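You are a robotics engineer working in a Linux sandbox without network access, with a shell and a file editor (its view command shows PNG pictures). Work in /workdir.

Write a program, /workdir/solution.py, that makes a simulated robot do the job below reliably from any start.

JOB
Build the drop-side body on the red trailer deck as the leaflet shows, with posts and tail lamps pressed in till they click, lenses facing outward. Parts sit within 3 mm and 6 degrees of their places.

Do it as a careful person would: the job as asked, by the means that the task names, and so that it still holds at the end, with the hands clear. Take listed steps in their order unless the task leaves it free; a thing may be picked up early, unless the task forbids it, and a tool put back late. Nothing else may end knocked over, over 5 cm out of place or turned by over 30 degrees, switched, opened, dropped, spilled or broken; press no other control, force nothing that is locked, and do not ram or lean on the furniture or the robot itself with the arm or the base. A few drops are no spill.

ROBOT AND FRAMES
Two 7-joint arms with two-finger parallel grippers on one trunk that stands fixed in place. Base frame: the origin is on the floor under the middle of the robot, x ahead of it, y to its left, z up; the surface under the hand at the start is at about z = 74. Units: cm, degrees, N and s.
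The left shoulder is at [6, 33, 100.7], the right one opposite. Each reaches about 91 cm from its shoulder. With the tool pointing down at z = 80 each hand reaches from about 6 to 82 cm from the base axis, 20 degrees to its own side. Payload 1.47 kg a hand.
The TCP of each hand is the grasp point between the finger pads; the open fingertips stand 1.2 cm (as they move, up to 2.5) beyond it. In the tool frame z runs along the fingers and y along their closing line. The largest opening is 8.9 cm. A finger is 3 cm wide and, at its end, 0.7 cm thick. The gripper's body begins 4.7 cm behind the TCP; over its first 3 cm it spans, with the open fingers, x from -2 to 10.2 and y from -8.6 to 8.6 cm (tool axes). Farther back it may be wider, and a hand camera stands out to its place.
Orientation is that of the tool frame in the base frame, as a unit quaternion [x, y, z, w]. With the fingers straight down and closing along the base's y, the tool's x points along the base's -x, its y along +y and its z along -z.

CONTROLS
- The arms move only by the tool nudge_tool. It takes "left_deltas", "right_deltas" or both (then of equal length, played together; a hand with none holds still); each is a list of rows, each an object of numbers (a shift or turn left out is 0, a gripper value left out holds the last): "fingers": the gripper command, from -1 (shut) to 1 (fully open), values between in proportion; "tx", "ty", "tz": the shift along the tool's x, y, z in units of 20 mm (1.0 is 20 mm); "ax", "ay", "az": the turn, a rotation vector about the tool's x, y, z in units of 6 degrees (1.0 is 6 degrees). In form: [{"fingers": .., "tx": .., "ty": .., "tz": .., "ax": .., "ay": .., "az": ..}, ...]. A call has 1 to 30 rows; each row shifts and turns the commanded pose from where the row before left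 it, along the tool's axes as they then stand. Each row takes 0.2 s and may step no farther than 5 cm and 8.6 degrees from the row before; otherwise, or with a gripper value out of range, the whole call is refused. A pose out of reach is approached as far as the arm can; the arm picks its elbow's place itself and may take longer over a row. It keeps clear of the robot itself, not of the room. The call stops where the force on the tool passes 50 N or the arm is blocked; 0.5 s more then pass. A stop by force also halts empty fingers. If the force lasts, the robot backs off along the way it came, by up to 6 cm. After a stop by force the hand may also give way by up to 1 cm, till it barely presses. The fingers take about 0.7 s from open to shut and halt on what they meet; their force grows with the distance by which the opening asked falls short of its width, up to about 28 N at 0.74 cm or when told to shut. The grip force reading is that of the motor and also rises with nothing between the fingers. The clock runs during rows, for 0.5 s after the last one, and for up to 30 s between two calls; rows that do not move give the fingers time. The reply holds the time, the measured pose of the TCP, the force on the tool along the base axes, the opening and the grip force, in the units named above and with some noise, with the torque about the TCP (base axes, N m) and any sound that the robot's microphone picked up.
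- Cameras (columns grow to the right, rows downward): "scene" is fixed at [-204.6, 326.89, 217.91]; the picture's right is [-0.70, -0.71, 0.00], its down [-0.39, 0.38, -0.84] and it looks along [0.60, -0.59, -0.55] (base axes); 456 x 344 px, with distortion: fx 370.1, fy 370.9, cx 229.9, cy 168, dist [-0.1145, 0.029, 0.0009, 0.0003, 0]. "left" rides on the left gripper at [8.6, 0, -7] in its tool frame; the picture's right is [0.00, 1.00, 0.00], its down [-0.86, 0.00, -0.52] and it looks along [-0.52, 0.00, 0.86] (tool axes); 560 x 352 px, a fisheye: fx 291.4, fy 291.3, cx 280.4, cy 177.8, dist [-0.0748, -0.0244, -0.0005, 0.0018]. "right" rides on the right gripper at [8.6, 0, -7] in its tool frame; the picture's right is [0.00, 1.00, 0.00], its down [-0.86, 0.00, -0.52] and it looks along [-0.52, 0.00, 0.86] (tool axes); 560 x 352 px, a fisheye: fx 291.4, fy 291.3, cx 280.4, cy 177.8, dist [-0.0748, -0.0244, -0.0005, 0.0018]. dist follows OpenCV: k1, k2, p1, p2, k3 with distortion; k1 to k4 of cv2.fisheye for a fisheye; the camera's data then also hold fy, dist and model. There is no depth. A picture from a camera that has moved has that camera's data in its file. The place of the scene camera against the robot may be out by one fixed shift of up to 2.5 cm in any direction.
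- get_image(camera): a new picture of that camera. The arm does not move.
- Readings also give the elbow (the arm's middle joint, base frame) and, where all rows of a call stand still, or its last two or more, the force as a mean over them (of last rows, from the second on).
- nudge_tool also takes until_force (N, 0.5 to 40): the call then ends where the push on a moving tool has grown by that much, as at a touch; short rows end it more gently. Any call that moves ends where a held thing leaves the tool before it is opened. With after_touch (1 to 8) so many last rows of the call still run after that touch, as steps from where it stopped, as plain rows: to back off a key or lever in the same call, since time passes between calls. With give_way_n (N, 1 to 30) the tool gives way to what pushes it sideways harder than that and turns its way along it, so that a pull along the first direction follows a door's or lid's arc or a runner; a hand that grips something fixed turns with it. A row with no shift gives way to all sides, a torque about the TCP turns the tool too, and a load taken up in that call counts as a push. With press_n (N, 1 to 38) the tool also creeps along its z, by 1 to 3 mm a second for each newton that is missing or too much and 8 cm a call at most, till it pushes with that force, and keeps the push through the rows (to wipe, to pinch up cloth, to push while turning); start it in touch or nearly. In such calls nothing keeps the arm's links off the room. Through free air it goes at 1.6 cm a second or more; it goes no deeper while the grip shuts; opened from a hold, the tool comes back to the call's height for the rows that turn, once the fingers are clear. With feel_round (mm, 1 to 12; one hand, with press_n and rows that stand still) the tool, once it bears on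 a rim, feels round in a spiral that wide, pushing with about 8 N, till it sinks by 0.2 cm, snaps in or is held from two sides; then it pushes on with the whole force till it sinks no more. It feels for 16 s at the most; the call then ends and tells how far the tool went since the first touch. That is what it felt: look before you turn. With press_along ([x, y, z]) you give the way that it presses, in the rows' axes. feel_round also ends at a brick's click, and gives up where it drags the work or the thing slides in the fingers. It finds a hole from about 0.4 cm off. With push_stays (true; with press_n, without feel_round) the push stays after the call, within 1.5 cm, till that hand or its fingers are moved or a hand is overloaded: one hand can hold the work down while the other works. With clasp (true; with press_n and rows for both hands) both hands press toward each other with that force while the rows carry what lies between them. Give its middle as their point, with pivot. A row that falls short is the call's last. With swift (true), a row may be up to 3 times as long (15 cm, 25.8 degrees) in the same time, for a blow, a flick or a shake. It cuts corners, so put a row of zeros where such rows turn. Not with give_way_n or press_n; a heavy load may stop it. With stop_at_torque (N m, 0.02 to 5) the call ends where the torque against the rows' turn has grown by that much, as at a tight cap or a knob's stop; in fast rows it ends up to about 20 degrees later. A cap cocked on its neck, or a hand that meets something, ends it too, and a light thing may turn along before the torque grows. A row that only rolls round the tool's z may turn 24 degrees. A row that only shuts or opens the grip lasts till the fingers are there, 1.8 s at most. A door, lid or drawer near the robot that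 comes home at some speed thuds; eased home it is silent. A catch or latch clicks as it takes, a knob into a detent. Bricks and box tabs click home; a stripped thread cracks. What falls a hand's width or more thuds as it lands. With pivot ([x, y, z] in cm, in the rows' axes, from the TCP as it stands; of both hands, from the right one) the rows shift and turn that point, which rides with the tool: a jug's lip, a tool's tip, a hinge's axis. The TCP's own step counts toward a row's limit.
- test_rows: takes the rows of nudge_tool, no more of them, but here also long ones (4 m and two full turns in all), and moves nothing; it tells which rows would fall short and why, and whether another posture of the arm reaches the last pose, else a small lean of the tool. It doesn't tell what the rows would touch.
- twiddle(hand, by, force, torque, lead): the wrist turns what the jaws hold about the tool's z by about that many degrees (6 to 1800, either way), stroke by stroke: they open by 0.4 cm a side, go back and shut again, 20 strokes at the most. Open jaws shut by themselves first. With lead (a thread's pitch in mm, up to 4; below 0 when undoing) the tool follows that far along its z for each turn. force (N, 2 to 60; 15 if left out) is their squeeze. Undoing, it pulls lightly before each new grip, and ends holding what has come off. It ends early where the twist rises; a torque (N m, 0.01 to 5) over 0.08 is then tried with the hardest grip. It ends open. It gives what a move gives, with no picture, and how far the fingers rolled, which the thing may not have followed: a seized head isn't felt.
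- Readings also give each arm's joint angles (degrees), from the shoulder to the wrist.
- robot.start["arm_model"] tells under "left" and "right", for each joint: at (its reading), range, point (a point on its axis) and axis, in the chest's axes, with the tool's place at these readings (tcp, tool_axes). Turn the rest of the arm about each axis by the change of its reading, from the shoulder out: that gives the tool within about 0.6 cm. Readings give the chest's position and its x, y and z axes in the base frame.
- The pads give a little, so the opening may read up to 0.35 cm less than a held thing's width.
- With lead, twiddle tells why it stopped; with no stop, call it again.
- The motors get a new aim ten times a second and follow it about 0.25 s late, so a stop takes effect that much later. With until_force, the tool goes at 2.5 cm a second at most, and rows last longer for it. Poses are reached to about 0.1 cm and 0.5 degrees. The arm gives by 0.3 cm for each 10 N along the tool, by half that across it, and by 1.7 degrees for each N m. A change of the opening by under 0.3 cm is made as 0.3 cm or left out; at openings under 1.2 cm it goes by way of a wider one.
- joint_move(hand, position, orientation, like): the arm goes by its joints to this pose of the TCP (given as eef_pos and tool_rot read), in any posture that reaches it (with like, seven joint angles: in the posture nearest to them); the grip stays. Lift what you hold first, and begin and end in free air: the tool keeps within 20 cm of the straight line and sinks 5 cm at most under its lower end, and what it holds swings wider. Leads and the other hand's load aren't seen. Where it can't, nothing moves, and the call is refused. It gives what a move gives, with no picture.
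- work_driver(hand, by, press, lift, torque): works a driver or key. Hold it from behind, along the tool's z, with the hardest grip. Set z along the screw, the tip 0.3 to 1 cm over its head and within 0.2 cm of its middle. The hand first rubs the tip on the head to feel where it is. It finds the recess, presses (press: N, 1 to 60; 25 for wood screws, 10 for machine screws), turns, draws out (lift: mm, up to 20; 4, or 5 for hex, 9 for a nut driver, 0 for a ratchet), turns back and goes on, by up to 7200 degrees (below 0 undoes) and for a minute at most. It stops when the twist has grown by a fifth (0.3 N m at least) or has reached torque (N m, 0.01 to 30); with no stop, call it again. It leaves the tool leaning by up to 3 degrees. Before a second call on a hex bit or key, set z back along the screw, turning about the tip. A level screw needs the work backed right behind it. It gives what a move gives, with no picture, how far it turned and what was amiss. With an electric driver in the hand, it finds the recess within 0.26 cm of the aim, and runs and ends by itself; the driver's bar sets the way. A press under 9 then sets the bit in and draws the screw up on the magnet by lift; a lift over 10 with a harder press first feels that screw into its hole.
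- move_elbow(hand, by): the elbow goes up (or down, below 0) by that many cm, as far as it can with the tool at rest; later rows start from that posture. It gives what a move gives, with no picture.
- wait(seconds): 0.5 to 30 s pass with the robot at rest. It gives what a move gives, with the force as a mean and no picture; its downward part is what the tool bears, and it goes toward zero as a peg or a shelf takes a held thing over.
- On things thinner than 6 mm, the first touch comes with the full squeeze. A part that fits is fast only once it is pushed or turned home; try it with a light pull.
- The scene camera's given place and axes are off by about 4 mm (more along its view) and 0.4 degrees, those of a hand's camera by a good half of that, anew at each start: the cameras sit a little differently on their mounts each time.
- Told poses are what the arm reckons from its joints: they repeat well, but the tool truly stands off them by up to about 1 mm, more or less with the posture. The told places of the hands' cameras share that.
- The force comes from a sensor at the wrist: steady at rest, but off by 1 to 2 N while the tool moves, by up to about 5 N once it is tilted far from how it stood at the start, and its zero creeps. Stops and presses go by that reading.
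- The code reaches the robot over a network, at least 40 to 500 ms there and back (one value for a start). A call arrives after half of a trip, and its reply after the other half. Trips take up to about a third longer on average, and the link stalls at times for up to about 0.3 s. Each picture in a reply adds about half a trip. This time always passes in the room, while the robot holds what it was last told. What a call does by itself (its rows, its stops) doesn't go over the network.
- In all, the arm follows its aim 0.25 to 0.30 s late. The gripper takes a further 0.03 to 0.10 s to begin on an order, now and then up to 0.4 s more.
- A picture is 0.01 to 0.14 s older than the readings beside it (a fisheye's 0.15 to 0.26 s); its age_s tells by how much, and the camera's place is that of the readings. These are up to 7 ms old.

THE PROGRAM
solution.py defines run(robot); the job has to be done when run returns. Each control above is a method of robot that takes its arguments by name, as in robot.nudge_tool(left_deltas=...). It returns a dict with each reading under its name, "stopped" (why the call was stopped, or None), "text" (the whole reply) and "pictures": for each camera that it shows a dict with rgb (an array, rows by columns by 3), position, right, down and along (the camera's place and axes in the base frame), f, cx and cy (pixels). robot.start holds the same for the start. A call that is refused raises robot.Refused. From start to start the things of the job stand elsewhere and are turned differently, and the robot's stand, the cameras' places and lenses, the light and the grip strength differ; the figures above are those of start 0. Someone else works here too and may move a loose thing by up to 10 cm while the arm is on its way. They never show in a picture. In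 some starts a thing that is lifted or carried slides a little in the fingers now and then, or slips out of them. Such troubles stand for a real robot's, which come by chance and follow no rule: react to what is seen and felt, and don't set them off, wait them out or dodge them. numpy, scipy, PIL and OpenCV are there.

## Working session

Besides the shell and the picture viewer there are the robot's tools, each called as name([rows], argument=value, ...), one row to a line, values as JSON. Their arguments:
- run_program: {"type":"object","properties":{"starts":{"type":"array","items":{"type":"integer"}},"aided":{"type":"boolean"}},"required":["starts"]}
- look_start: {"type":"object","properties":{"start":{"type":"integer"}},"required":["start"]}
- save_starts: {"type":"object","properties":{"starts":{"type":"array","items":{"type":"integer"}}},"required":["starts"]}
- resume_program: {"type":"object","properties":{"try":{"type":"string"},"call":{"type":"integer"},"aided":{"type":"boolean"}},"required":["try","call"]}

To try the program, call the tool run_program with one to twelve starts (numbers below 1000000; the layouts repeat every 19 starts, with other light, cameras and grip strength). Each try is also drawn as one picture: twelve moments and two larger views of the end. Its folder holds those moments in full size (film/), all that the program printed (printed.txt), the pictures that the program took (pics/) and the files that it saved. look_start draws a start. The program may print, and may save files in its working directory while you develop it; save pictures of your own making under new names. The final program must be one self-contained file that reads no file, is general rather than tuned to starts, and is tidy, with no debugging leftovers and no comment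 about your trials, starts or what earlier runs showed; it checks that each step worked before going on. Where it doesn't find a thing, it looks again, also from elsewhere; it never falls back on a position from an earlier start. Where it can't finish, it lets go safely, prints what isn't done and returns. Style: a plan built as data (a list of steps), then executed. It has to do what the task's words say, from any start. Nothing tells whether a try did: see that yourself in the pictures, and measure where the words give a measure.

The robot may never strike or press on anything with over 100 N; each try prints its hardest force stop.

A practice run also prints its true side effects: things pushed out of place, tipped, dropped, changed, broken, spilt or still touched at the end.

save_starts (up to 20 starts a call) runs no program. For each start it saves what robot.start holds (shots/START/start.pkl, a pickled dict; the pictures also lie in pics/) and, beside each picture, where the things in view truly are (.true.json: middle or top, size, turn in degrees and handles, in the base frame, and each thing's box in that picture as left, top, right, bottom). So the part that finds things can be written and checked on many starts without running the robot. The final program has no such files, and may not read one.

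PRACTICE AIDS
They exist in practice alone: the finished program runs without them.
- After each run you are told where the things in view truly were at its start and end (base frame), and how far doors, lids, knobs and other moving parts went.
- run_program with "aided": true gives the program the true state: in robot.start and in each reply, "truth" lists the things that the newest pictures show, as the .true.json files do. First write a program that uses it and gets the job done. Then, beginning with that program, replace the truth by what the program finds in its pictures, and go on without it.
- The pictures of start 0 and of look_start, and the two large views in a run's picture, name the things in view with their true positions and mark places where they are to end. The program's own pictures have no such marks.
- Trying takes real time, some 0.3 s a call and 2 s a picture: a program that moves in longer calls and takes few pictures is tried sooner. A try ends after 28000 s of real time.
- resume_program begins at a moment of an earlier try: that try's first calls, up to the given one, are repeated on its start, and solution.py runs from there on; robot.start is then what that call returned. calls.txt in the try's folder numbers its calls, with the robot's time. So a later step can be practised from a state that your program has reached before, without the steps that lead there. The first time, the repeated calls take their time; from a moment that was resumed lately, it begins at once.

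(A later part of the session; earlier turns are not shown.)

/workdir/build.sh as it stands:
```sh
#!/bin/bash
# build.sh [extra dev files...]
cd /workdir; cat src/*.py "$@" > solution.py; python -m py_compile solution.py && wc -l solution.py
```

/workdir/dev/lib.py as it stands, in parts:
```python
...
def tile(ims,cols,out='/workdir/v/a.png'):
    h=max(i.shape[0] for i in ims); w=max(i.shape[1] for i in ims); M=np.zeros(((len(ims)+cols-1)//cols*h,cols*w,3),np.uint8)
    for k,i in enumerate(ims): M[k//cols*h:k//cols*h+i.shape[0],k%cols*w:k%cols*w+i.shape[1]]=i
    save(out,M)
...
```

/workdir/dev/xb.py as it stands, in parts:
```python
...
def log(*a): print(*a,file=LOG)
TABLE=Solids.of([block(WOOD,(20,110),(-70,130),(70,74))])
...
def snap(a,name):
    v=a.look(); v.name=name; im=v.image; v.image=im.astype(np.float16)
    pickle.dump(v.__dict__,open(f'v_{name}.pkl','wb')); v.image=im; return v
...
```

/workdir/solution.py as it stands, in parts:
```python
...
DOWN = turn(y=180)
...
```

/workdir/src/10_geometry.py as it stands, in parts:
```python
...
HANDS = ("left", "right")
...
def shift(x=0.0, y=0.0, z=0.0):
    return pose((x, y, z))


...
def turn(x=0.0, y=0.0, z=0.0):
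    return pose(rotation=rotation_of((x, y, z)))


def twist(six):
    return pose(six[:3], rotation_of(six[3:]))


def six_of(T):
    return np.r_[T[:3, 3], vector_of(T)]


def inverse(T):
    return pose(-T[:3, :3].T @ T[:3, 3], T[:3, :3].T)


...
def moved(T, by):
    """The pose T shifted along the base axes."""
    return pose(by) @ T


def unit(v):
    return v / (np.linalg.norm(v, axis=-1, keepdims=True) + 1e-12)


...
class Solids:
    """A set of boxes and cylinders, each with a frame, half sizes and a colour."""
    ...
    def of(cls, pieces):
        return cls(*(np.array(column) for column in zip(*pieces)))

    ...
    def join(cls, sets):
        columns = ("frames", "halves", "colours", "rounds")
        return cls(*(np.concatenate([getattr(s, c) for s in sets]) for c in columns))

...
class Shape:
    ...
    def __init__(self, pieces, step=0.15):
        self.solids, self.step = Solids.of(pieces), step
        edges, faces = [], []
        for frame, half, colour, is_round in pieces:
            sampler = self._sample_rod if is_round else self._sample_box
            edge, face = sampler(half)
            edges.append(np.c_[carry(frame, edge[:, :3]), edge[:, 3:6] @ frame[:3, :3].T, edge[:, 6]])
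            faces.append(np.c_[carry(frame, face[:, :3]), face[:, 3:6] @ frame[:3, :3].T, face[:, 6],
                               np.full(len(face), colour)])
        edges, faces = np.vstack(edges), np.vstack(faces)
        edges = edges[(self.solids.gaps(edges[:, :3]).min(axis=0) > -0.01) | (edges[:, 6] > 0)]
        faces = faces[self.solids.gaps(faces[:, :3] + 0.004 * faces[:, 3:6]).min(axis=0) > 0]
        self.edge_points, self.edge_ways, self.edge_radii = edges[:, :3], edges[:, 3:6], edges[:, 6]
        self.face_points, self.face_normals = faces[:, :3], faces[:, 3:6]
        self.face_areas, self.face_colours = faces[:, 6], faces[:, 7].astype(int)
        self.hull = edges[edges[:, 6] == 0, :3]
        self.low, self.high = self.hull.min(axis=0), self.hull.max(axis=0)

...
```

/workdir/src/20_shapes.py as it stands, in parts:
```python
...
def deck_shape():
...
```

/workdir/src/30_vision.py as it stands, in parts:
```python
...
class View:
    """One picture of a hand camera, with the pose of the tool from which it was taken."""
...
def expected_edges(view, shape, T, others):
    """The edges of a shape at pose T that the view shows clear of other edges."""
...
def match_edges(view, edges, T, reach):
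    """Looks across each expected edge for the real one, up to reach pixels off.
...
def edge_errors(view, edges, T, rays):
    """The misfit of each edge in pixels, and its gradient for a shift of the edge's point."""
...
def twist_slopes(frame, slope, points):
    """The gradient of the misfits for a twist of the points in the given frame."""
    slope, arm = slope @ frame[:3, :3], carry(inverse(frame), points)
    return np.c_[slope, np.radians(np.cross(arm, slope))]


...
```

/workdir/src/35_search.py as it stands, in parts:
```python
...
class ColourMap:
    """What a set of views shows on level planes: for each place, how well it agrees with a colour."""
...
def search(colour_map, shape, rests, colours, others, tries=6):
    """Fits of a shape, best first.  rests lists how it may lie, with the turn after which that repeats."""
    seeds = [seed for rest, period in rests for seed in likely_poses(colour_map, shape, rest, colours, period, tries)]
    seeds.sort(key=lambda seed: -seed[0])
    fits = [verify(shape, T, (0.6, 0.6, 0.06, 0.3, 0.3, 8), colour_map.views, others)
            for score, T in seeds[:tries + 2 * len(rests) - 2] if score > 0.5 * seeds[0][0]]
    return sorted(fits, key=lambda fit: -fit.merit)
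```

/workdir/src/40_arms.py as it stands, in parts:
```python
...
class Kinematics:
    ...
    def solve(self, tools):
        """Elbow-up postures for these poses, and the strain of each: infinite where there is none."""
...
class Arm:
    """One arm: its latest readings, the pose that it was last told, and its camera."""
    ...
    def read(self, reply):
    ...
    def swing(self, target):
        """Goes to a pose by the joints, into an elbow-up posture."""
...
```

```bash
cd /workdir; python - <<'EOF'
p='src/10_geometry.py'; s=open(p).read()
s=s.replace("        self.solids, self.step = Solids.of(pieces), step\n","        self.pieces, self.solids, self.step = pieces, Solids.of(pieces), step\n")
open(p,'w').write(s)
EOF
cat > src/37_calibration.py <<'EOF'


def calibrate(shape, T, views):
    """Finds the deck's pose and the true mounts of the cameras together, from many views of the deck.

    The views are corrected in place.  Returns the deck's pose and the mount of each hand.
    """
    mounts = {view.hand: view.mount for view in views}
    hands, tools, guess = list(mounts), [view.tool for view in views], T
    freedom = np.r_[1, 1, 0.03, 0.02, 0.02, 2, np.tile([0.2, 0.2, 0.4, 0.25, 0.25, 0.25], len(hands)),
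                    np.full(6 * len(views), 0.05)]
    state = np.zeros((1 + len(hands) + len(views), 6))
    slots = [(1 + hands.index(view.hand), 1 + len(hands) + i) for i, view in enumerate(views)]
    for reach in (10, 6, 3, 2, 2):
        expected = [expected_edges(view, shape, T, Solids.join([TABLE, view.fingers])) for view in views]
        matched = [(view, slot, edges) + match_edges(view, edges, T, reach)
                   for view, slot, edges in zip(views, slots, expected) if len(edges.points)]
        for scale in (0.5 * reach, 0.3 * reach):
            normal, pull = np.diag(freedom ** -2), -state.ravel() / freedom ** 2
            for view, (mount, tool), edges, rays, trust in matched:
                error, slope, points = edge_errors(view, edges, T, rays)
                slopes = np.zeros((len(error),) + state.shape)
                slopes[:, 0] = twist_slopes(T, slope, points)
                slopes[:, mount] = -twist_slopes(view.camera, slope, points)
                slopes[:, tool] = -twist_slopes(view.tool, slope, points)
                slopes, weight = slopes.reshape(len(error), -1), edges.weights * trust / (1 + (error / scale) ** 2) ** 2
                normal += slopes.T @ (slopes * weight[:, None])
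                pull -= slopes.T @ (weight * error)
            state += np.linalg.solve(normal, pull).reshape(state.shape)
            T = guess @ twist(state[0])
            for view, told, (mount, tool) in zip(views, tools, slots):
                view.mount, view.tool = mounts[view.hand] @ twist(state[mount]), told @ twist(state[tool])
    return T, {view.hand: view.mount for view in views}
EOF
cat > dev/x3.py <<'EOF'

def gaze(arm, point, span, bearing, lean):
    R=turn(z=bearing)@turn(y=lean)@DOWN; cam=R@arm.mount
    return moved(R,np.asarray(point)-span*cam[:3,2]-cam[:3,3])
PARK={'left':shift(32,42,108)@turn(z=180)@DOWN,'right':shift(32,-42,108)@turn(z=180)@DOWN}
def run(robot):
    A={h:Arm(robot,h) for h in HANDS}; D=deck_shape(); views=[]; t0=time.time()
    for h,a in A.items():
        v=View(h,robot.start['pictures'][h],a.tool,a.mount,a.balance); v.name='start'+h; views.append(v)
        d=dict(v.__dict__); d['image']=v.image.astype(np.float16); pickle.dump(d,open(f'v_start{h}.pkl','wb'))
    for h,sg in (('right',-1),('left',1)):
        a=A[h]
        for i,(x,y,b,l) in enumerate(((58,8,180,31),(66,40,180,22))):
            g=gaze(a,(x,sg*y,74),44,b,l); log(h,a.swing(g),a.joints); views.append(snap(a,f'sv{h}{i}'))
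        log(a.swing(PARK[h]),a.joints)
    fits=search(ColourMap(views),D,[(shift(0,0,78.6),360)],(RED,GREY),TABLE); TD=fits[0].T; log([round(f.merit,2) for f in fits])
    cal=[]
    for h,sg in (('right',-1),('left',1)):
        a=A[h]; toward=a.kinematics.shoulder-TD[:3,3]; az=np.degrees(np.arctan2(toward[1],toward[0]))
        for i,(b,l) in enumerate(((az+90,25),(az,31),(az-90,25),(az-150,10))):
            for pull in range(0,40,3):
                g=gaze(a,TD[:3,3]+pull*unit(toward*(1,1,0)),29,b,l)
                if a.kinematics.solve(g)[1][0]<15 and g[0,3]<72: break
            log(h,pull,g[:3,3],a.swing(g),a.joints); cal.append(snap(a,f'cal{h}{i}'))
        log(a.swing(PARK[h]))
    T,M=calibrate(D,TD,cal); log(six_of(T),[six_of(inverse(A[h].told_mount)@M[h]) for h in HANDS])
    print('time %.0f'%(time.time()-t0))
EOF
./build.sh dev/xb.py dev/x3.py
```

```text
930 solution.py
```

run_program(starts=[0,1,2,3,4,5,6,7,8,9])

```text
start 0: the program ran to its end; ended at 50 s after 28 calls; force stops 0; side effects: none; picture: runs/011_start0/film.png
truly, at the start (base frame, cm): trailer deck middle [62.3, -5.4, 76.3], turned -91.0 degrees; side panel middle [65.9, 35.2, 77.1], turned -117.0 degrees; side panel middle [68.8, 33.7, 77.1], turned -117.0 degrees; side panel middle [71.8, 32.2, 77.1], turned -117.0 degrees; side panel middle [74.7, 30.7, 77.1], turned -117.0 degrees; striped tailgate middle [77.6, 29.1, 77.1], turned -117.0 degrees; headboard middle [80.5, 27.6, 78.2], turned -117.0 degrees; roof bow middle [43.6, -37.4, 79.0], turned -127.0 degrees; roof bow middle [46.9, -39.7, 79.0], turned -127.0 degrees; roof bow middle [50.1, -42.1, 79.0], turned -127.0 degrees; ridge pole middle [75.6, -11.0, 77.4], turned -88.0 degrees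; model toolbox middle [48.6, 38.8, 75.5], turned -99.0 degrees; model fire extinguisher middle [35.7, 36.0, 76.1], turned -87.0 degrees; body post middle [69.2, -39.7, 78.5], turned -98.0 degrees; body post middle [74.0, -40.4, 78.5], turned -98.0 degrees; body post middle [67.9, -49.2, 78.5], turned -98.0 degrees
truly, at the end (base frame, cm): trailer deck middle [62.3, -5.4, 76.3], turned -91.0 degrees; side panel middle [65.9, 35.2, 77.1], turned -117.0 degrees; side panel middle [68.8, 33.7, 77.1], turned -117.0 degrees; side panel middle [71.8, 32.2, 77.1], turned -117.0 degrees; side panel middle [74.7, 30.7, 77.1], turned -117.0 degrees; striped tailgate middle [77.6, 29.1, 77.1], turned -117.0 degrees; headboard middle [80.5, 27.6, 78.2], turned -117.0 degrees; roof bow middle [43.6, -37.4, 79.0], turned -127.0 degrees; roof bow middle [46.9, -39.7, 79.0], turned -127.0 degrees; roof bow middle [50.1, -42.1, 79.0], turned -127.0 degrees; ridge pole middle [75.6, -11.0, 77.4], turned -88.0 degrees; model toolbox middle [48.6, 38.8, 75.5], turned -99.0 degrees; model fire extinguisher middle [35.7, 36.0, 76.1], turned -87.0 degrees; body post middle [69.2, -39.7, 78.5], turned -98.0 degrees; body post middle [74.0, -40.4, 78.5], turned -98.0 degrees; body post middle [68.5, -44.4, 78.5], turned -98.0 degrees
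time 39

start 1: the program ran to its end; ended at 52 s after 28 calls; force stops 0; side effects: none; picture: runs/011_start1/film.png
truly, at the start (base frame, cm): trailer deck middle [59.1, -11.0, 76.3], turned -90.0 degrees; side panel middle [61.2, 22.8, 77.1], turned -90.0 degrees; side panel middle [64.5, 22.8, 77.1], turned -90.0 degrees; side panel middle [67.8, 22.8, 77.1], turned -90.0 degrees; side panel middle [71.1, 22.8, 77.1], turned -90.0 degrees; striped tailgate middle [74.4, 22.8, 77.1], turned -90.0 degrees; headboard middle [77.7, 22.8, 78.2], turned -90.0 degrees; roof bow middle [45.7, -48.7, 79.0], turned -83.0 degrees; roof bow middle [49.7, -48.2, 79.0], turned -83.0 degrees; roof bow middle [53.7, -47.8, 79.0], turned -83.0 degrees; ridge pole middle [76.1, -16.1, 77.4], turned -99.0 degrees; model toolbox middle [34.5, 5.1, 75.5], turned 94.0 degrees; model fire extinguisher middle [74.3, 6.8, 76.1], turned 143.0 degrees; body post middle [68.8, -43.4, 78.5], turned -106.0 degrees; body post middle [73.4, -44.7, 78.5], turned -106.0 degrees; body post middle [67.5, -48.0, 78.5], turned -106.0 degrees
truly, at the end (base frame, cm): trailer deck middle [59.1, -11.0, 76.3], turned -90.0 degrees; side panel middle [61.2, 22.8, 77.1], turned -90.0 degrees; side panel middle [64.5, 22.8, 77.1], turned -90.0 degrees; side panel middle [67.8, 22.8, 77.1], turned -90.0 degrees; side panel middle [71.1, 22.8, 77.1], turned -90.0 degrees; striped tailgate middle [74.4, 22.8, 77.1], turned -90.0 degrees; headboard middle [77.7, 22.8, 78.2], turned -90.0 degrees; roof bow middle [45.7, -48.7, 79.0], turned -83.0 degrees; roof bow middle [49.7, -48.2, 79.0], turned -83.0 degrees; roof bow middle [53.7, -47.8, 79.0], turned -83.0 degrees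; ridge pole middle [76.1, -16.1, 77.4], turned -99.0 degrees; model toolbox middle [34.5, 5.1, 75.5], turned 94.0 degrees; body post middle [68.8, -43.4, 78.5], turned -106.0 degrees; body post middle [73.4, -44.7, 78.5], turned -106.0 degrees; body post middle [67.5, -48.0, 78.5], turned -106.0 degrees; body post middle [72.1, -49.3, 78.5], turned -106.0 degrees
time 43

start 2: the program ran to its end; ended at 51 s after 28 calls; force stops 0; side effects: none; picture: runs/011_start2/film.png
truly, at the start (base frame, cm): trailer deck middle [48.4, -2.0, 76.3], turned 153.0 degrees; side panel middle [64.3, 37.7, 77.1], turned -95.0 degrees; side panel middle [67.5, 37.5, 77.1], turned -95.0 degrees; side panel middle [70.8, 37.2, 77.1], turned -95.0 degrees; side panel middle [74.1, 36.9, 77.1], turned -95.0 degrees; striped tailgate middle [77.4, 36.7, 77.1], turned -95.0 degrees; headboard middle [80.7, 36.4, 78.2], turned -95.0 degrees; roof bow middle [39.6, -34.2, 79.0], turned -94.0 degrees; roof bow middle [43.6, -34.4, 79.0], turned -94.0 degrees; roof bow middle [47.6, -34.7, 79.0], turned -94.0 degrees; ridge pole middle [77.3, -2.0, 77.4], turned -93.0 degrees; model toolbox middle [46.5, 33.9, 75.5], turned 178.0 degrees; model fire extinguisher middle [62.7, 20.1, 76.1], turned 91.0 degrees; body post middle [73.5, -33.5, 78.5], turned -117.0 degrees; body post middle [77.8, -35.7, 78.5], turned -117.0 degrees; body post middle [71.3, -37.8, 78.5], turned -117.0 degrees
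truly, at the end (base frame, cm): trailer deck middle [48.4, -2.0, 76.3], turned 153.0 degrees; side panel middle [64.3, 37.7, 77.1], turned -95.0 degrees; side panel middle [67.5, 37.5, 77.1], turned -95.0 degrees; side panel middle [70.8, 37.2, 77.1], turned -95.0 degrees; side panel middle [74.1, 36.9, 77.1], turned -95.0 degrees; striped tailgate middle [77.4, 36.7, 77.1], turned -95.0 degrees; headboard middle [80.7, 36.4, 78.2], turned -95.0 degrees; roof bow middle [39.6, -34.2, 79.0], turned -94.0 degrees; roof bow middle [43.6, -34.4, 79.0], turned -94.0 degrees; roof bow middle [47.6, -34.7, 79.0], turned -94.0 degrees; ridge pole middle [77.3, -2.0, 77.4], turned -93.0 degrees; model toolbox middle [46.5, 33.9, 75.5], turned 178.0 degrees; model fire extinguisher middle [62.7, 20.1, 76.1], turned 91.0 degrees; body post middle [69.2, -42.1, 78.5], turned -117.0 degrees; tail lamp middle [55.4, 38.0, 74.6], turned -18.0 degrees; tail lamp middle [71.1, 24.7, 74.6], turned 103.0 degrees
time 42

start 3: the program ran to its end; ended at 54 s after 28 calls; force stops 0; side effects: none; picture: runs/011_start3/film.png
truly, at the start (base frame, cm): trailer deck middle [44.8, -4.8, 76.3], turned 88.0 degrees; side panel middle [59.8, 20.6, 77.1], turned -91.0 degrees; side panel middle [63.1, 20.5, 77.1], turned -91.0 degrees; side panel middle [66.4, 20.4, 77.1], turned -91.0 degrees; side panel middle [69.7, 20.4, 77.1], turned -91.0 degrees; striped tailgate middle [73.0, 20.3, 77.1], turned -91.0 degrees; headboard middle [76.3, 20.2, 78.2], turned -91.0 degrees; roof bow middle [48.6, -45.3, 79.0], turned -69.0 degrees; roof bow middle [52.3, -43.8, 79.0], turned -69.0 degrees; roof bow middle [56.0, -42.3, 79.0], turned -69.0 degrees; ridge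 pole middle [74.5, -10.6, 77.4], turned -94.0 degrees; model toolbox middle [53.8, 32.2, 75.5], turned -103.0 degrees; model fire extinguisher middle [67.1, 37.3, 76.1], turned -157.0 degrees; body post middle [74.6, -34.6, 78.5], turned -119.0 degrees; body post middle [78.8, -37.0, 78.5], turned -119.0 degrees; body post middle [72.2, -38.9, 78.5], turned -119.0 degrees
truly, at the end (base frame, cm): trailer deck middle [44.8, -4.8, 76.3], turned 88.0 degrees; side panel middle [59.8, 20.6, 77.1], turned -91.0 degrees; side panel middle [63.1, 20.5, 77.1], turned -91.0 degrees; side panel middle [66.4, 20.4, 77.1], turned -91.0 degrees; side panel middle [69.7, 20.4, 77.1], turned -91.0 degrees; striped tailgate middle [73.0, 20.3, 77.1], turned -91.0 degrees; headboard middle [76.3, 20.2, 78.2], turned -91.0 degrees; roof bow middle [48.6, -45.3, 79.0], turned -69.0 degrees; roof bow middle [52.3, -43.8, 79.0], turned -69.0 degrees; roof bow middle [56.0, -42.3, 79.0], turned -69.0 degrees; ridge pole middle [74.5, -10.6, 77.4], turned -94.0 degrees; model toolbox middle [53.8, 32.2, 75.5], turned -103.0 degrees; model fire extinguisher middle [67.1, 37.3, 76.1], turned -157.0 degrees; body post middle [74.6, -34.6, 78.5], turned -119.0 degrees; tail lamp middle [66.7, 3.1, 74.6], turned 40.0 degrees; tail lamp middle [59.7, 42.7, 74.6], turned -23.0 degrees
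time 42

start 4: the program ran to its end; ended at 52 s after 28 calls; force stops 0; side effects: none; picture: runs/011_start4/film.png
truly, at the start (base frame, cm): trailer deck middle [62.8, -0.1, 76.3], turned -91.0 degrees; side panel middle [69.2, 38.6, 77.1], turned -117.0 degrees; side panel middle [72.1, 37.0, 77.1], turned -117.0 degrees; side panel middle [75.0, 35.5, 77.1], turned -117.0 degrees; side panel middle [78.0, 34.0, 77.1], turned -117.0 degrees; striped tailgate middle [80.9, 32.5, 77.1], turned -117.0 degrees; headboard middle [83.8, 31.0, 78.2], turned -117.0 degrees; roof bow middle [46.4, -34.2, 79.0], turned -96.0 degrees; roof bow middle [50.4, -34.6, 79.0], turned -96.0 degrees; roof bow middle [54.3, -35.0, 79.0], turned -96.0 degrees; ridge pole middle [77.7, -6.9, 77.4], turned -91.0 degrees; model toolbox middle [47.9, 22.5, 75.5], turned 21.0 degrees; model fire extinguisher middle [67.2, 48.1, 76.1], turned 35.0 degrees; body post middle [70.6, -33.8, 78.5], turned -84.0 degrees; body post middle [75.3, -33.3, 78.5], turned -84.0 degrees; body post middle [71.1, -38.6, 78.5], turned -84.0 degrees
truly, at the end (base frame, cm): trailer deck middle [62.8, -0.1, 76.3], turned -91.0 degrees; side panel middle [69.2, 38.6, 77.1], turned -117.0 degrees; side panel middle [72.1, 37.0, 77.1], turned -117.0 degrees; side panel middle [75.0, 35.5, 77.1], turned -117.0 degrees; side panel middle [78.0, 34.0, 77.1], turned -117.0 degrees; striped tailgate middle [80.9, 32.5, 77.1], turned -117.0 degrees; headboard middle [83.8, 31.0, 78.2], turned -117.0 degrees; roof bow middle [46.4, -34.2, 79.0], turned -96.0 degrees; roof bow middle [50.4, -34.6, 79.0], turned -96.0 degrees; roof bow middle [54.3, -35.0, 79.0], turned -96.0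 degrees; ridge pole middle [77.7, -6.9, 77.4], turned -91.0 degrees; model toolbox middle [47.9, 22.5, 75.5], turned 21.0 degrees; model fire extinguisher middle [67.2, 48.1, 76.1], turned 35.0 degrees; body post middle [70.6, -33.8, 78.5], turned -84.0 degrees; body post middle [75.3, -33.3, 78.5], turned -84.0 degrees; body post middle [71.1, -38.6, 78.5], turned -84.0 degrees
time 39

start 5: the program ran to its end; ended at 53 s after 28 calls; force stops 0; side effects: none; picture: runs/011_start5/film.png
truly, at the start (base frame, cm): trailer deck middle [44.6, -22.2, 76.3], turned -2.0 degrees; side panel middle [67.0, 20.8, 77.1], turned -107.0 degrees; side panel middle [70.2, 19.9, 77.1], turned -107.0 degrees; side panel middle [73.4, 18.9, 77.1], turned -107.0 degrees; side panel middle [76.5, 18.0, 77.1], turned -107.0 degrees; striped tailgate middle [79.7, 17.1, 77.1], turned -107.0 degrees; headboard middle [82.9, 16.1, 78.2], turned -107.0 degrees; roof bow middle [42.9, -46.9, 79.0], turned -91.0 degrees; roof bow middle [46.9, -47.0, 79.0], turned -91.0 degrees; roof bow middle [50.9, -47.1, 79.0], turned -91.0 degrees; ridge pole middle [75.4, -18.0, 77.4], turned -90.0 degrees; model toolbox middle [67.4, -6.1, 75.5], turned -162.0 degrees; model fire extinguisher middle [57.3, 23.7, 76.1], turned -2.0 degrees; body post middle [68.4, -41.1, 78.5], turned -99.0 degrees; body post middle [73.1, -41.8, 78.5], turned -99.0 degrees; body post middle [67.6, -45.8, 78.5], turned -99.0 degrees
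truly, at the end (base frame, cm): trailer deck middle [44.6, -22.2, 76.3], turned -2.0 degrees; side panel middle [67.0, 20.8, 77.1], turned -107.0 degrees; side panel middle [70.2, 19.9, 77.1], turned -107.0 degrees; side panel middle [73.4, 18.9, 77.1], turned -107.0 degrees; side panel middle [76.5, 18.0, 77.1], turned -107.0 degrees; striped tailgate middle [79.7, 17.1, 77.1], turned -107.0 degrees; headboard middle [82.9, 16.1, 78.2], turned -107.0 degrees; roof bow middle [42.9, -46.9, 79.0], turned -91.0 degrees; roof bow middle [46.9, -47.0, 79.0], turned -91.0 degrees; roof bow middle [50.9, -47.1, 79.0], turned -91.0 degrees; ridge pole middle [75.4, -18.0, 77.4], turned -90.0 degrees; model toolbox middle [67.4, -6.1, 75.5], turned -162.0 degrees; model fire extinguisher middle [57.3, 23.7, 76.1], turned -2.0 degrees; body post middle [68.4, -41.1, 78.5], turned -99.0 degrees; body post middle [73.1, -41.8, 78.5], turned -99.0 degrees; body post middle [67.6, -45.8, 78.5], turned -99.0 degrees
time 39

start 6: the program ran to its end; ended at 49 s after 28 calls; force stops 0; side effects: none; picture: runs/011_start6/film.png
truly, at the start (base frame, cm): trailer deck middle [64.7, -1.1, 76.3], turned -96.0 degrees; side panel middle [66.2, 33.0, 77.1], turned -95.0 degrees; side panel middle [69.5, 32.7, 77.1], turned -95.0 degrees; side panel middle [72.8, 32.4, 77.1], turned -95.0 degrees; side panel middle [76.1, 32.1, 77.1], turned -95.0 degrees; striped tailgate middle [79.3, 31.8, 77.1], turned -95.0 degrees; headboard middle [82.6, 31.5, 78.2], turned -95.0 degrees; roof bow middle [51.6, -37.8, 79.0], turned -89.0 degrees; roof bow middle [55.6, -37.7, 79.0], turned -89.0 degrees; roof bow middle [59.6, -37.6, 79.0], turned -89.0 degrees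; ridge pole middle [79.1, 2.5, 77.4], turned -90.0 degrees; model toolbox middle [48.5, 30.0, 75.5], turned -148.0 degrees; model fire extinguisher middle [59.0, 41.5, 76.1], turned 138.0 degrees; body post middle [72.5, -35.8, 78.5], turned -80.0 degrees; body post middle [77.3, -35.0, 78.5], turned -80.0 degrees; body post middle [73.4, -40.5, 78.5], turned -80.0 degrees
truly, at the end (base frame, cm): trailer deck middle [64.7, -1.1, 76.3], turned -96.0 degrees; side panel middle [66.2, 33.0, 77.1], turned -95.0 degrees; side panel middle [69.5, 32.7, 77.1], turned -95.0 degrees; side panel middle [72.8, 32.4, 77.1], turned -95.0 degrees; side panel middle [76.1, 32.1, 77.1], turned -95.0 degrees; striped tailgate middle [79.3, 31.8, 77.1], turned -95.0 degrees; headboard middle [82.6, 31.5, 78.2], turned -95.0 degrees; roof bow middle [51.6, -37.8, 79.0], turned -89.0 degrees; roof bow middle [55.6, -37.7, 79.0], turned -89.0 degrees; roof bow middle [59.6, -37.6, 79.0], turned -89.0 degrees; ridge pole middle [79.1, 2.5, 77.4], turned -90.0 degrees; model toolbox middle [48.5, 30.0, 75.5], turned -148.0 degrees; model fire extinguisher middle [59.0, 41.5, 76.1], turned 138.0 degrees; body post middle [72.5, -35.8, 78.5], turned -80.0 degrees; body post middle [77.3, -35.0, 78.5], turned -80.0 degrees; body post middle [73.4, -40.5, 78.5], turned -80.0 degrees
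time 42

start 7: the program ran to its end; ended at 50 s after 28 calls; force stops 0; side effects: none; picture: runs/011_start7/film.png
truly, at the start (base frame, cm): trailer deck middle [46.0, -5.8, 76.3], turned -176.0 degrees; side panel middle [60.6, 28.2, 77.1], turned -92.0 degrees; side panel middle [63.9, 28.1, 77.1], turned -92.0 degrees; side panel middle [67.2, 28.0, 77.1], turned -92.0 degrees; side panel middle [70.5, 27.9, 77.1], turned -92.0 degrees; striped tailgate middle [73.8, 27.8, 77.1], turned -92.0 degrees; headboard middle [77.1, 27.7, 78.2], turned -92.0 degrees; roof bow middle [42.1, -40.4, 79.0], turned -91.0 degrees; roof bow middle [46.1, -40.5, 79.0], turned -91.0 degrees; roof bow middle [50.1, -40.6, 79.0], turned -91.0 degrees; ridge pole middle [73.2, -10.2, 77.4], turned -95.0 degrees; model toolbox middle [55.2, 44.5, 75.5], turned -143.0 degrees; model fire extinguisher middle [78.6, 15.2, 76.1], turned -33.0 degrees; body post middle [73.3, -38.3, 78.5], turned -68.0 degrees; body post middle [70.6, -44.6, 78.5], turned -68.0 degrees; body post middle [72.5, -49.0, 78.5], turned -68.0 degrees
truly, at the end (base frame, cm): trailer deck middle [46.0, -5.8, 76.3], turned -176.0 degrees; side panel middle [60.6, 28.2, 77.1], turned -92.0 degrees; side panel middle [63.9, 28.1, 77.1], turned -92.0 degrees; side panel middle [67.2, 28.0, 77.1], turned -92.0 degrees; side panel middle [70.5, 27.9, 77.1], turned -92.0 degrees; striped tailgate middle [73.8, 27.8, 77.1], turned -92.0 degrees; headboard middle [77.1, 27.7, 78.2], turned -92.0 degrees; roof bow middle [42.1, -40.4, 79.0], turned -91.0 degrees; roof bow middle [46.1, -40.5, 79.0], turned -91.0 degrees; roof bow middle [50.1, -40.6, 79.0], turned -91.0 degrees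; ridge pole middle [73.2, -10.2, 77.4], turned -95.0 degrees; model toolbox middle [55.2, 44.5, 75.5], turned -143.0 degrees; body post middle [73.3, -38.3, 78.5], turned -68.0 degrees; tail lamp middle [53.2, 12.7, 74.6], turned -143.0 degrees; tail lamp middle [79.8, 39.6, 74.6], turned 25.0 degrees; pin board middle [46.1, -40.5, 74.9], turned -91.0 degrees
time 43

start 8: the program ran to its end; ended at 49 s after 28 calls; force stops 0; side effects: none; picture: runs/011_start8/film.png
truly, at the start (base frame, cm): trailer deck middle [47.0, -7.8, 76.3], turned 7.0 degrees; side panel middle [60.7, 28.8, 77.1], turned -85.0 degrees; side panel middle [64.0, 29.1, 77.1], turned -85.0 degrees; side panel middle [67.2, 29.4, 77.1], turned -85.0 degrees; side panel middle [70.5, 29.7, 77.1], turned -85.0 degrees; striped tailgate middle [73.8, 30.0, 77.1], turned -85.0 degrees; headboard middle [77.1, 30.3, 78.2], turned -85.0 degrees; roof bow middle [41.4, -36.9, 79.0], turned -114.0 degrees; roof bow middle [45.1, -38.5, 79.0], turned -114.0 degrees; roof bow middle [48.8, -40.1, 79.0], turned -114.0 degrees; ridge pole middle [73.7, -9.2, 77.4], turned -94.0 degrees; model toolbox middle [35.0, 30.2, 75.5], turned -95.0 degrees; model fire extinguisher middle [73.6, 12.0, 76.1], turned 119.0 degrees; body post middle [66.7, -32.9, 78.5], turned -80.0 degrees; body post middle [71.4, -32.1, 78.5], turned -80.0 degrees; body post middle [68.3, -42.4, 78.5], turned -80.0 degrees
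truly, at the end (base frame, cm): trailer deck middle [47.0, -7.8, 76.3], turned 7.0 degrees; side panel middle [60.7, 28.8, 77.1], turned -85.0 degrees; side panel middle [64.0, 29.1, 77.1], turned -85.0 degrees; side panel middle [67.2, 29.4, 77.1], turned -85.0 degrees; side panel middle [70.5, 29.7, 77.1], turned -85.0 degrees; striped tailgate middle [73.8, 30.0, 77.1], turned -85.0 degrees; headboard middle [77.1, 30.3, 78.2], turned -85.0 degrees; roof bow middle [41.4, -36.9, 79.0], turned -114.0 degrees; roof bow middle [45.1, -38.5, 79.0], turned -114.0 degrees; roof bow middle [48.8, -40.1, 79.0], turned -114.0 degrees; ridge pole middle [73.7, -9.2, 77.4], turned -94.0 degrees; model toolbox middle [35.0, 30.2, 75.5], turned -95.0 degrees; body post middle [66.7, -32.9, 78.5], turned -80.0 degrees; body post middle [71.4, -32.1, 78.5], turned -80.0 degrees; tail lamp middle [44.2, 36.6, 74.6], turned 107.0 degrees; tail lamp middle [92.3, 34.3, 74.6], turned -177.0 degrees
time 41

start 9: the program ran to its end; ended at 52 s after 28 calls; force stops 0; side effects: none; picture: runs/011_start9/film.png
truly, at the start (base frame, cm): trailer deck middle [42.4, -16.0, 76.3], turned -132.0 degrees; side panel middle [63.6, 19.1, 77.1], turned -92.0 degrees; side panel middle [66.9, 19.0, 77.1], turned -92.0 degrees; side panel middle [70.2, 18.9, 77.1], turned -92.0 degrees; side panel middle [73.5, 18.8, 77.1], turned -92.0 degrees; striped tailgate middle [76.8, 18.7, 77.1], turned -92.0 degrees; headboard middle [80.1, 18.6, 78.2], turned -92.0 degrees; roof bow middle [48.1, -50.0, 79.0], turned -121.0 degrees; roof bow middle [51.6, -52.1, 79.0], turned -121.0 degrees; roof bow middle [55.0, -54.2, 79.0], turned -121.0 degrees; ridge pole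 middle [73.8, -24.4, 77.4], turned -99.0 degrees; model toolbox middle [78.2, 0.7, 75.5], turned -59.0 degrees; model fire extinguisher middle [60.7, 32.8, 76.1], turned -48.0 degrees; body post middle [72.1, -48.8, 78.5], turned -122.0 degrees; body post middle [76.1, -51.3, 78.5], turned -122.0 degrees; body post middle [69.5, -52.9, 78.5], turned -122.0 degrees
truly, at the end (base frame, cm): trailer deck middle [42.4, -16.0, 76.3], turned -132.0 degrees; side panel middle [63.6, 19.1, 77.1], turned -92.0 degrees; side panel middle [66.9, 19.0, 77.1], turned -92.0 degrees; side panel middle [70.2, 18.9, 77.1], turned -92.0 degrees; side panel middle [73.5, 18.8, 77.1], turned -92.0 degrees; striped tailgate middle [76.8, 18.7, 77.1], turned -92.0 degrees; headboard middle [80.1, 18.6, 78.2], turned -92.0 degrees; roof bow middle [48.1, -50.0, 79.0], turned -121.0 degrees; roof bow middle [51.6, -52.1, 79.0], turned -121.0 degrees; roof bow middle [55.0, -54.2, 79.0], turned -121.0 degrees; ridge pole middle [73.8, -24.4, 77.4], turned -99.0 degrees; model toolbox middle [78.2, 0.7, 75.5], turned -59.0 degrees; model fire extinguisher middle [60.7, 32.8, 76.1], turned -48.0 degrees; body post middle [67.0, -56.9, 78.5], turned -122.0 degrees; tail lamp middle [67.7, 1.5, 74.6], turned -125.0 degrees; tail lamp middle [54.1, 24.4, 74.6], turned 96.0 degrees
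time 44
```

```bash
cd /workdir; ls runs; cat runs/*_start4/log.txt; cat runs/*_start*/log.txt | grep -c False; tail -qn1 runs/0[12]*_start*/log.txt | cut -c1-200
```

```text
002_start3
003_start3
004_start3
005_start3
006_start3
007_start3
008_start3
009_start3
010_start3
011_start0
011_start1
011_start2
011_start3
011_start4
011_start5
011_start6
011_start7
011_start8
011_start9
right True [ 32.5  -6.4  -0.1 116.1 -22.6  45.9  44.7]
right True [-6.1 10.9 -1.3 92.8  3.4 54.7 -8.5]
True [-18.2 -40.2  -0.5 132.9  -0.4  86.9 -18.5]
left True [ 28.4  -6.6   4.  116.7 -22.6  45.3  45.1]
left True [-4.8 10.6 -2.8 93.3  4.1 54.4 -9. ]
True [-18.1 -39.8  -0.6 132.6  -0.6  87.2 -18.5]
[0.43, 0.36, 0.24, 0.15, 0.13, 0.12]
right 0 [63.85 -1.97 97.35] True [  19.5   44.2   -0.5   54.6   24.9   86.5 -103.2]
right 0 [59.82 -2.28 97.07] True [ 30.3  10.7  -0.6 115.9   0.4  22.3  -0.2]
right 0 [62.2   1.02 97.35] True [ 40.3  44.5  -0.6  54.2 -24.2  86.4 102.8]
right 0 [61.4  -3.3  97.14] True [ 30.1  44.   -0.1  51.5  -4.7  93.  150.4]
True
left 0 [62.16 -2.12 97.22] True [ 41.1  46.1  -0.7  51.6 -24.   87.2 102.6]
left 0 [59.7   1.38 96.92] True [ 27.8  11.4   2.7 115.2  -1.   22.5   0.9]
left 0 [63.89  1.16 97.22] True [  20.2   45.6   -0.2   52.5   24.6   87.  -102.9]
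left 0 [59.94 -0.37 97.06] True [  30.3   46.8   -1.    46.8    5.6   95.2 -150.9]
True
[ 62.81  -0.62  78.37   0.35  -0.11 -90.61] [array([ 0.11,  0.16, -0.06, -0.21, -0.14,  0.17]), array([-0.07,  0.17,  0.58,  0.08, -0.18,  0.06])]
0
until r t363.5 [ 43.84 -20.38  92.12] err [0.24 0.12 0.  ] [ 0.07  0.36 -0.04] F [-0.1  0.2 -0.2] Tq [-0.01 -0.06  0.01] w1.00 g28 row 12 (right hand): UF 
[ 62.33  -5.85  78.89   0.21  -0.   -90.65] [array([-0.16,  0.1 , -0.08, -0.07, -0.03,  0.12]), array([ 0.05,  0.22,  0.22, -0.  , -0.27,  0.11])]
[ 59.1  -11.54  78.73  -0.22  -0.04 -89.69] [array([ 0.27,  0.02,  0.19,  0.05, -0.04, -0.06]), array([ 0.07, -0.09, -0.07,  0.27, -0.27, -0.24])]
[ 47.92  -1.66  78.54   0.64   0.6  152.61] [array([ 0.02, -0.02, -0.18,  0.1 , -0.08,  0.09]), array([-0.15,  0.19, -0.23,  0.13, -0.07,  0.19])]
[44.91 -4.39 78.4   1.25 -0.01 87.58] [array([ 0.22,  0.04,  0.34, -0.12,  0.11,  0.36]), array([ 0.19, -0.02,  0.68, -0.41, -0.11,  0.24])]
[ 62.81  -0.62  78.37   0.35  -0.11 -90.61] [array([ 0.11,  0.16, -0.06, -0.21, -0.14,  0.17]), array([-0.07,  0.17,  0.58,  0.08, -0.18,  0.06])]
[ 45.1  -22.09  78.47  -0.75   0.45  -1.45] [array([-0.15,  0.12,  0.22, -0.  , -0.11, -0.15]), array([-0.13, -0.01, -0.72, -0.09,  0.02, -0.2 ])]
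[ 64.62  -1.62  78.54   0.03   0.11 -95.33] [array([-0.  ,  0.13, -0.09, -0.19, -0.19,  0.  ]), array([ 0.02,  0.15, -0.05,  0.07, -0.05, -0.01])]
[  45.62   -5.86   78.22   -1.17   -0.59 -176.27] [array([-0.01, -0.05, -0.07,  0.24,  0.3 ,  0.15]), array([-0.01, -0.  , -0.19, -0.24,  0.31, -0.07])]
[47.46 -7.69 78.54  0.09  0.84  6.77] [array([-0.08,  0.2 , -0.1 ,  0.26,  0.1 , -0.22]), array([-0.04, -0.01,  0.16, -0.28, -0.18,  0.24])]
[  42.06  -16.34   78.43    0.15    0.27 -131.63] [array([ 0.16,  0.02,  0.01, -0.2 , -0.21,  0.02]), array([ 0.1 , -0.16, -0.13, -0.08,  0.07,  0.04])]
```

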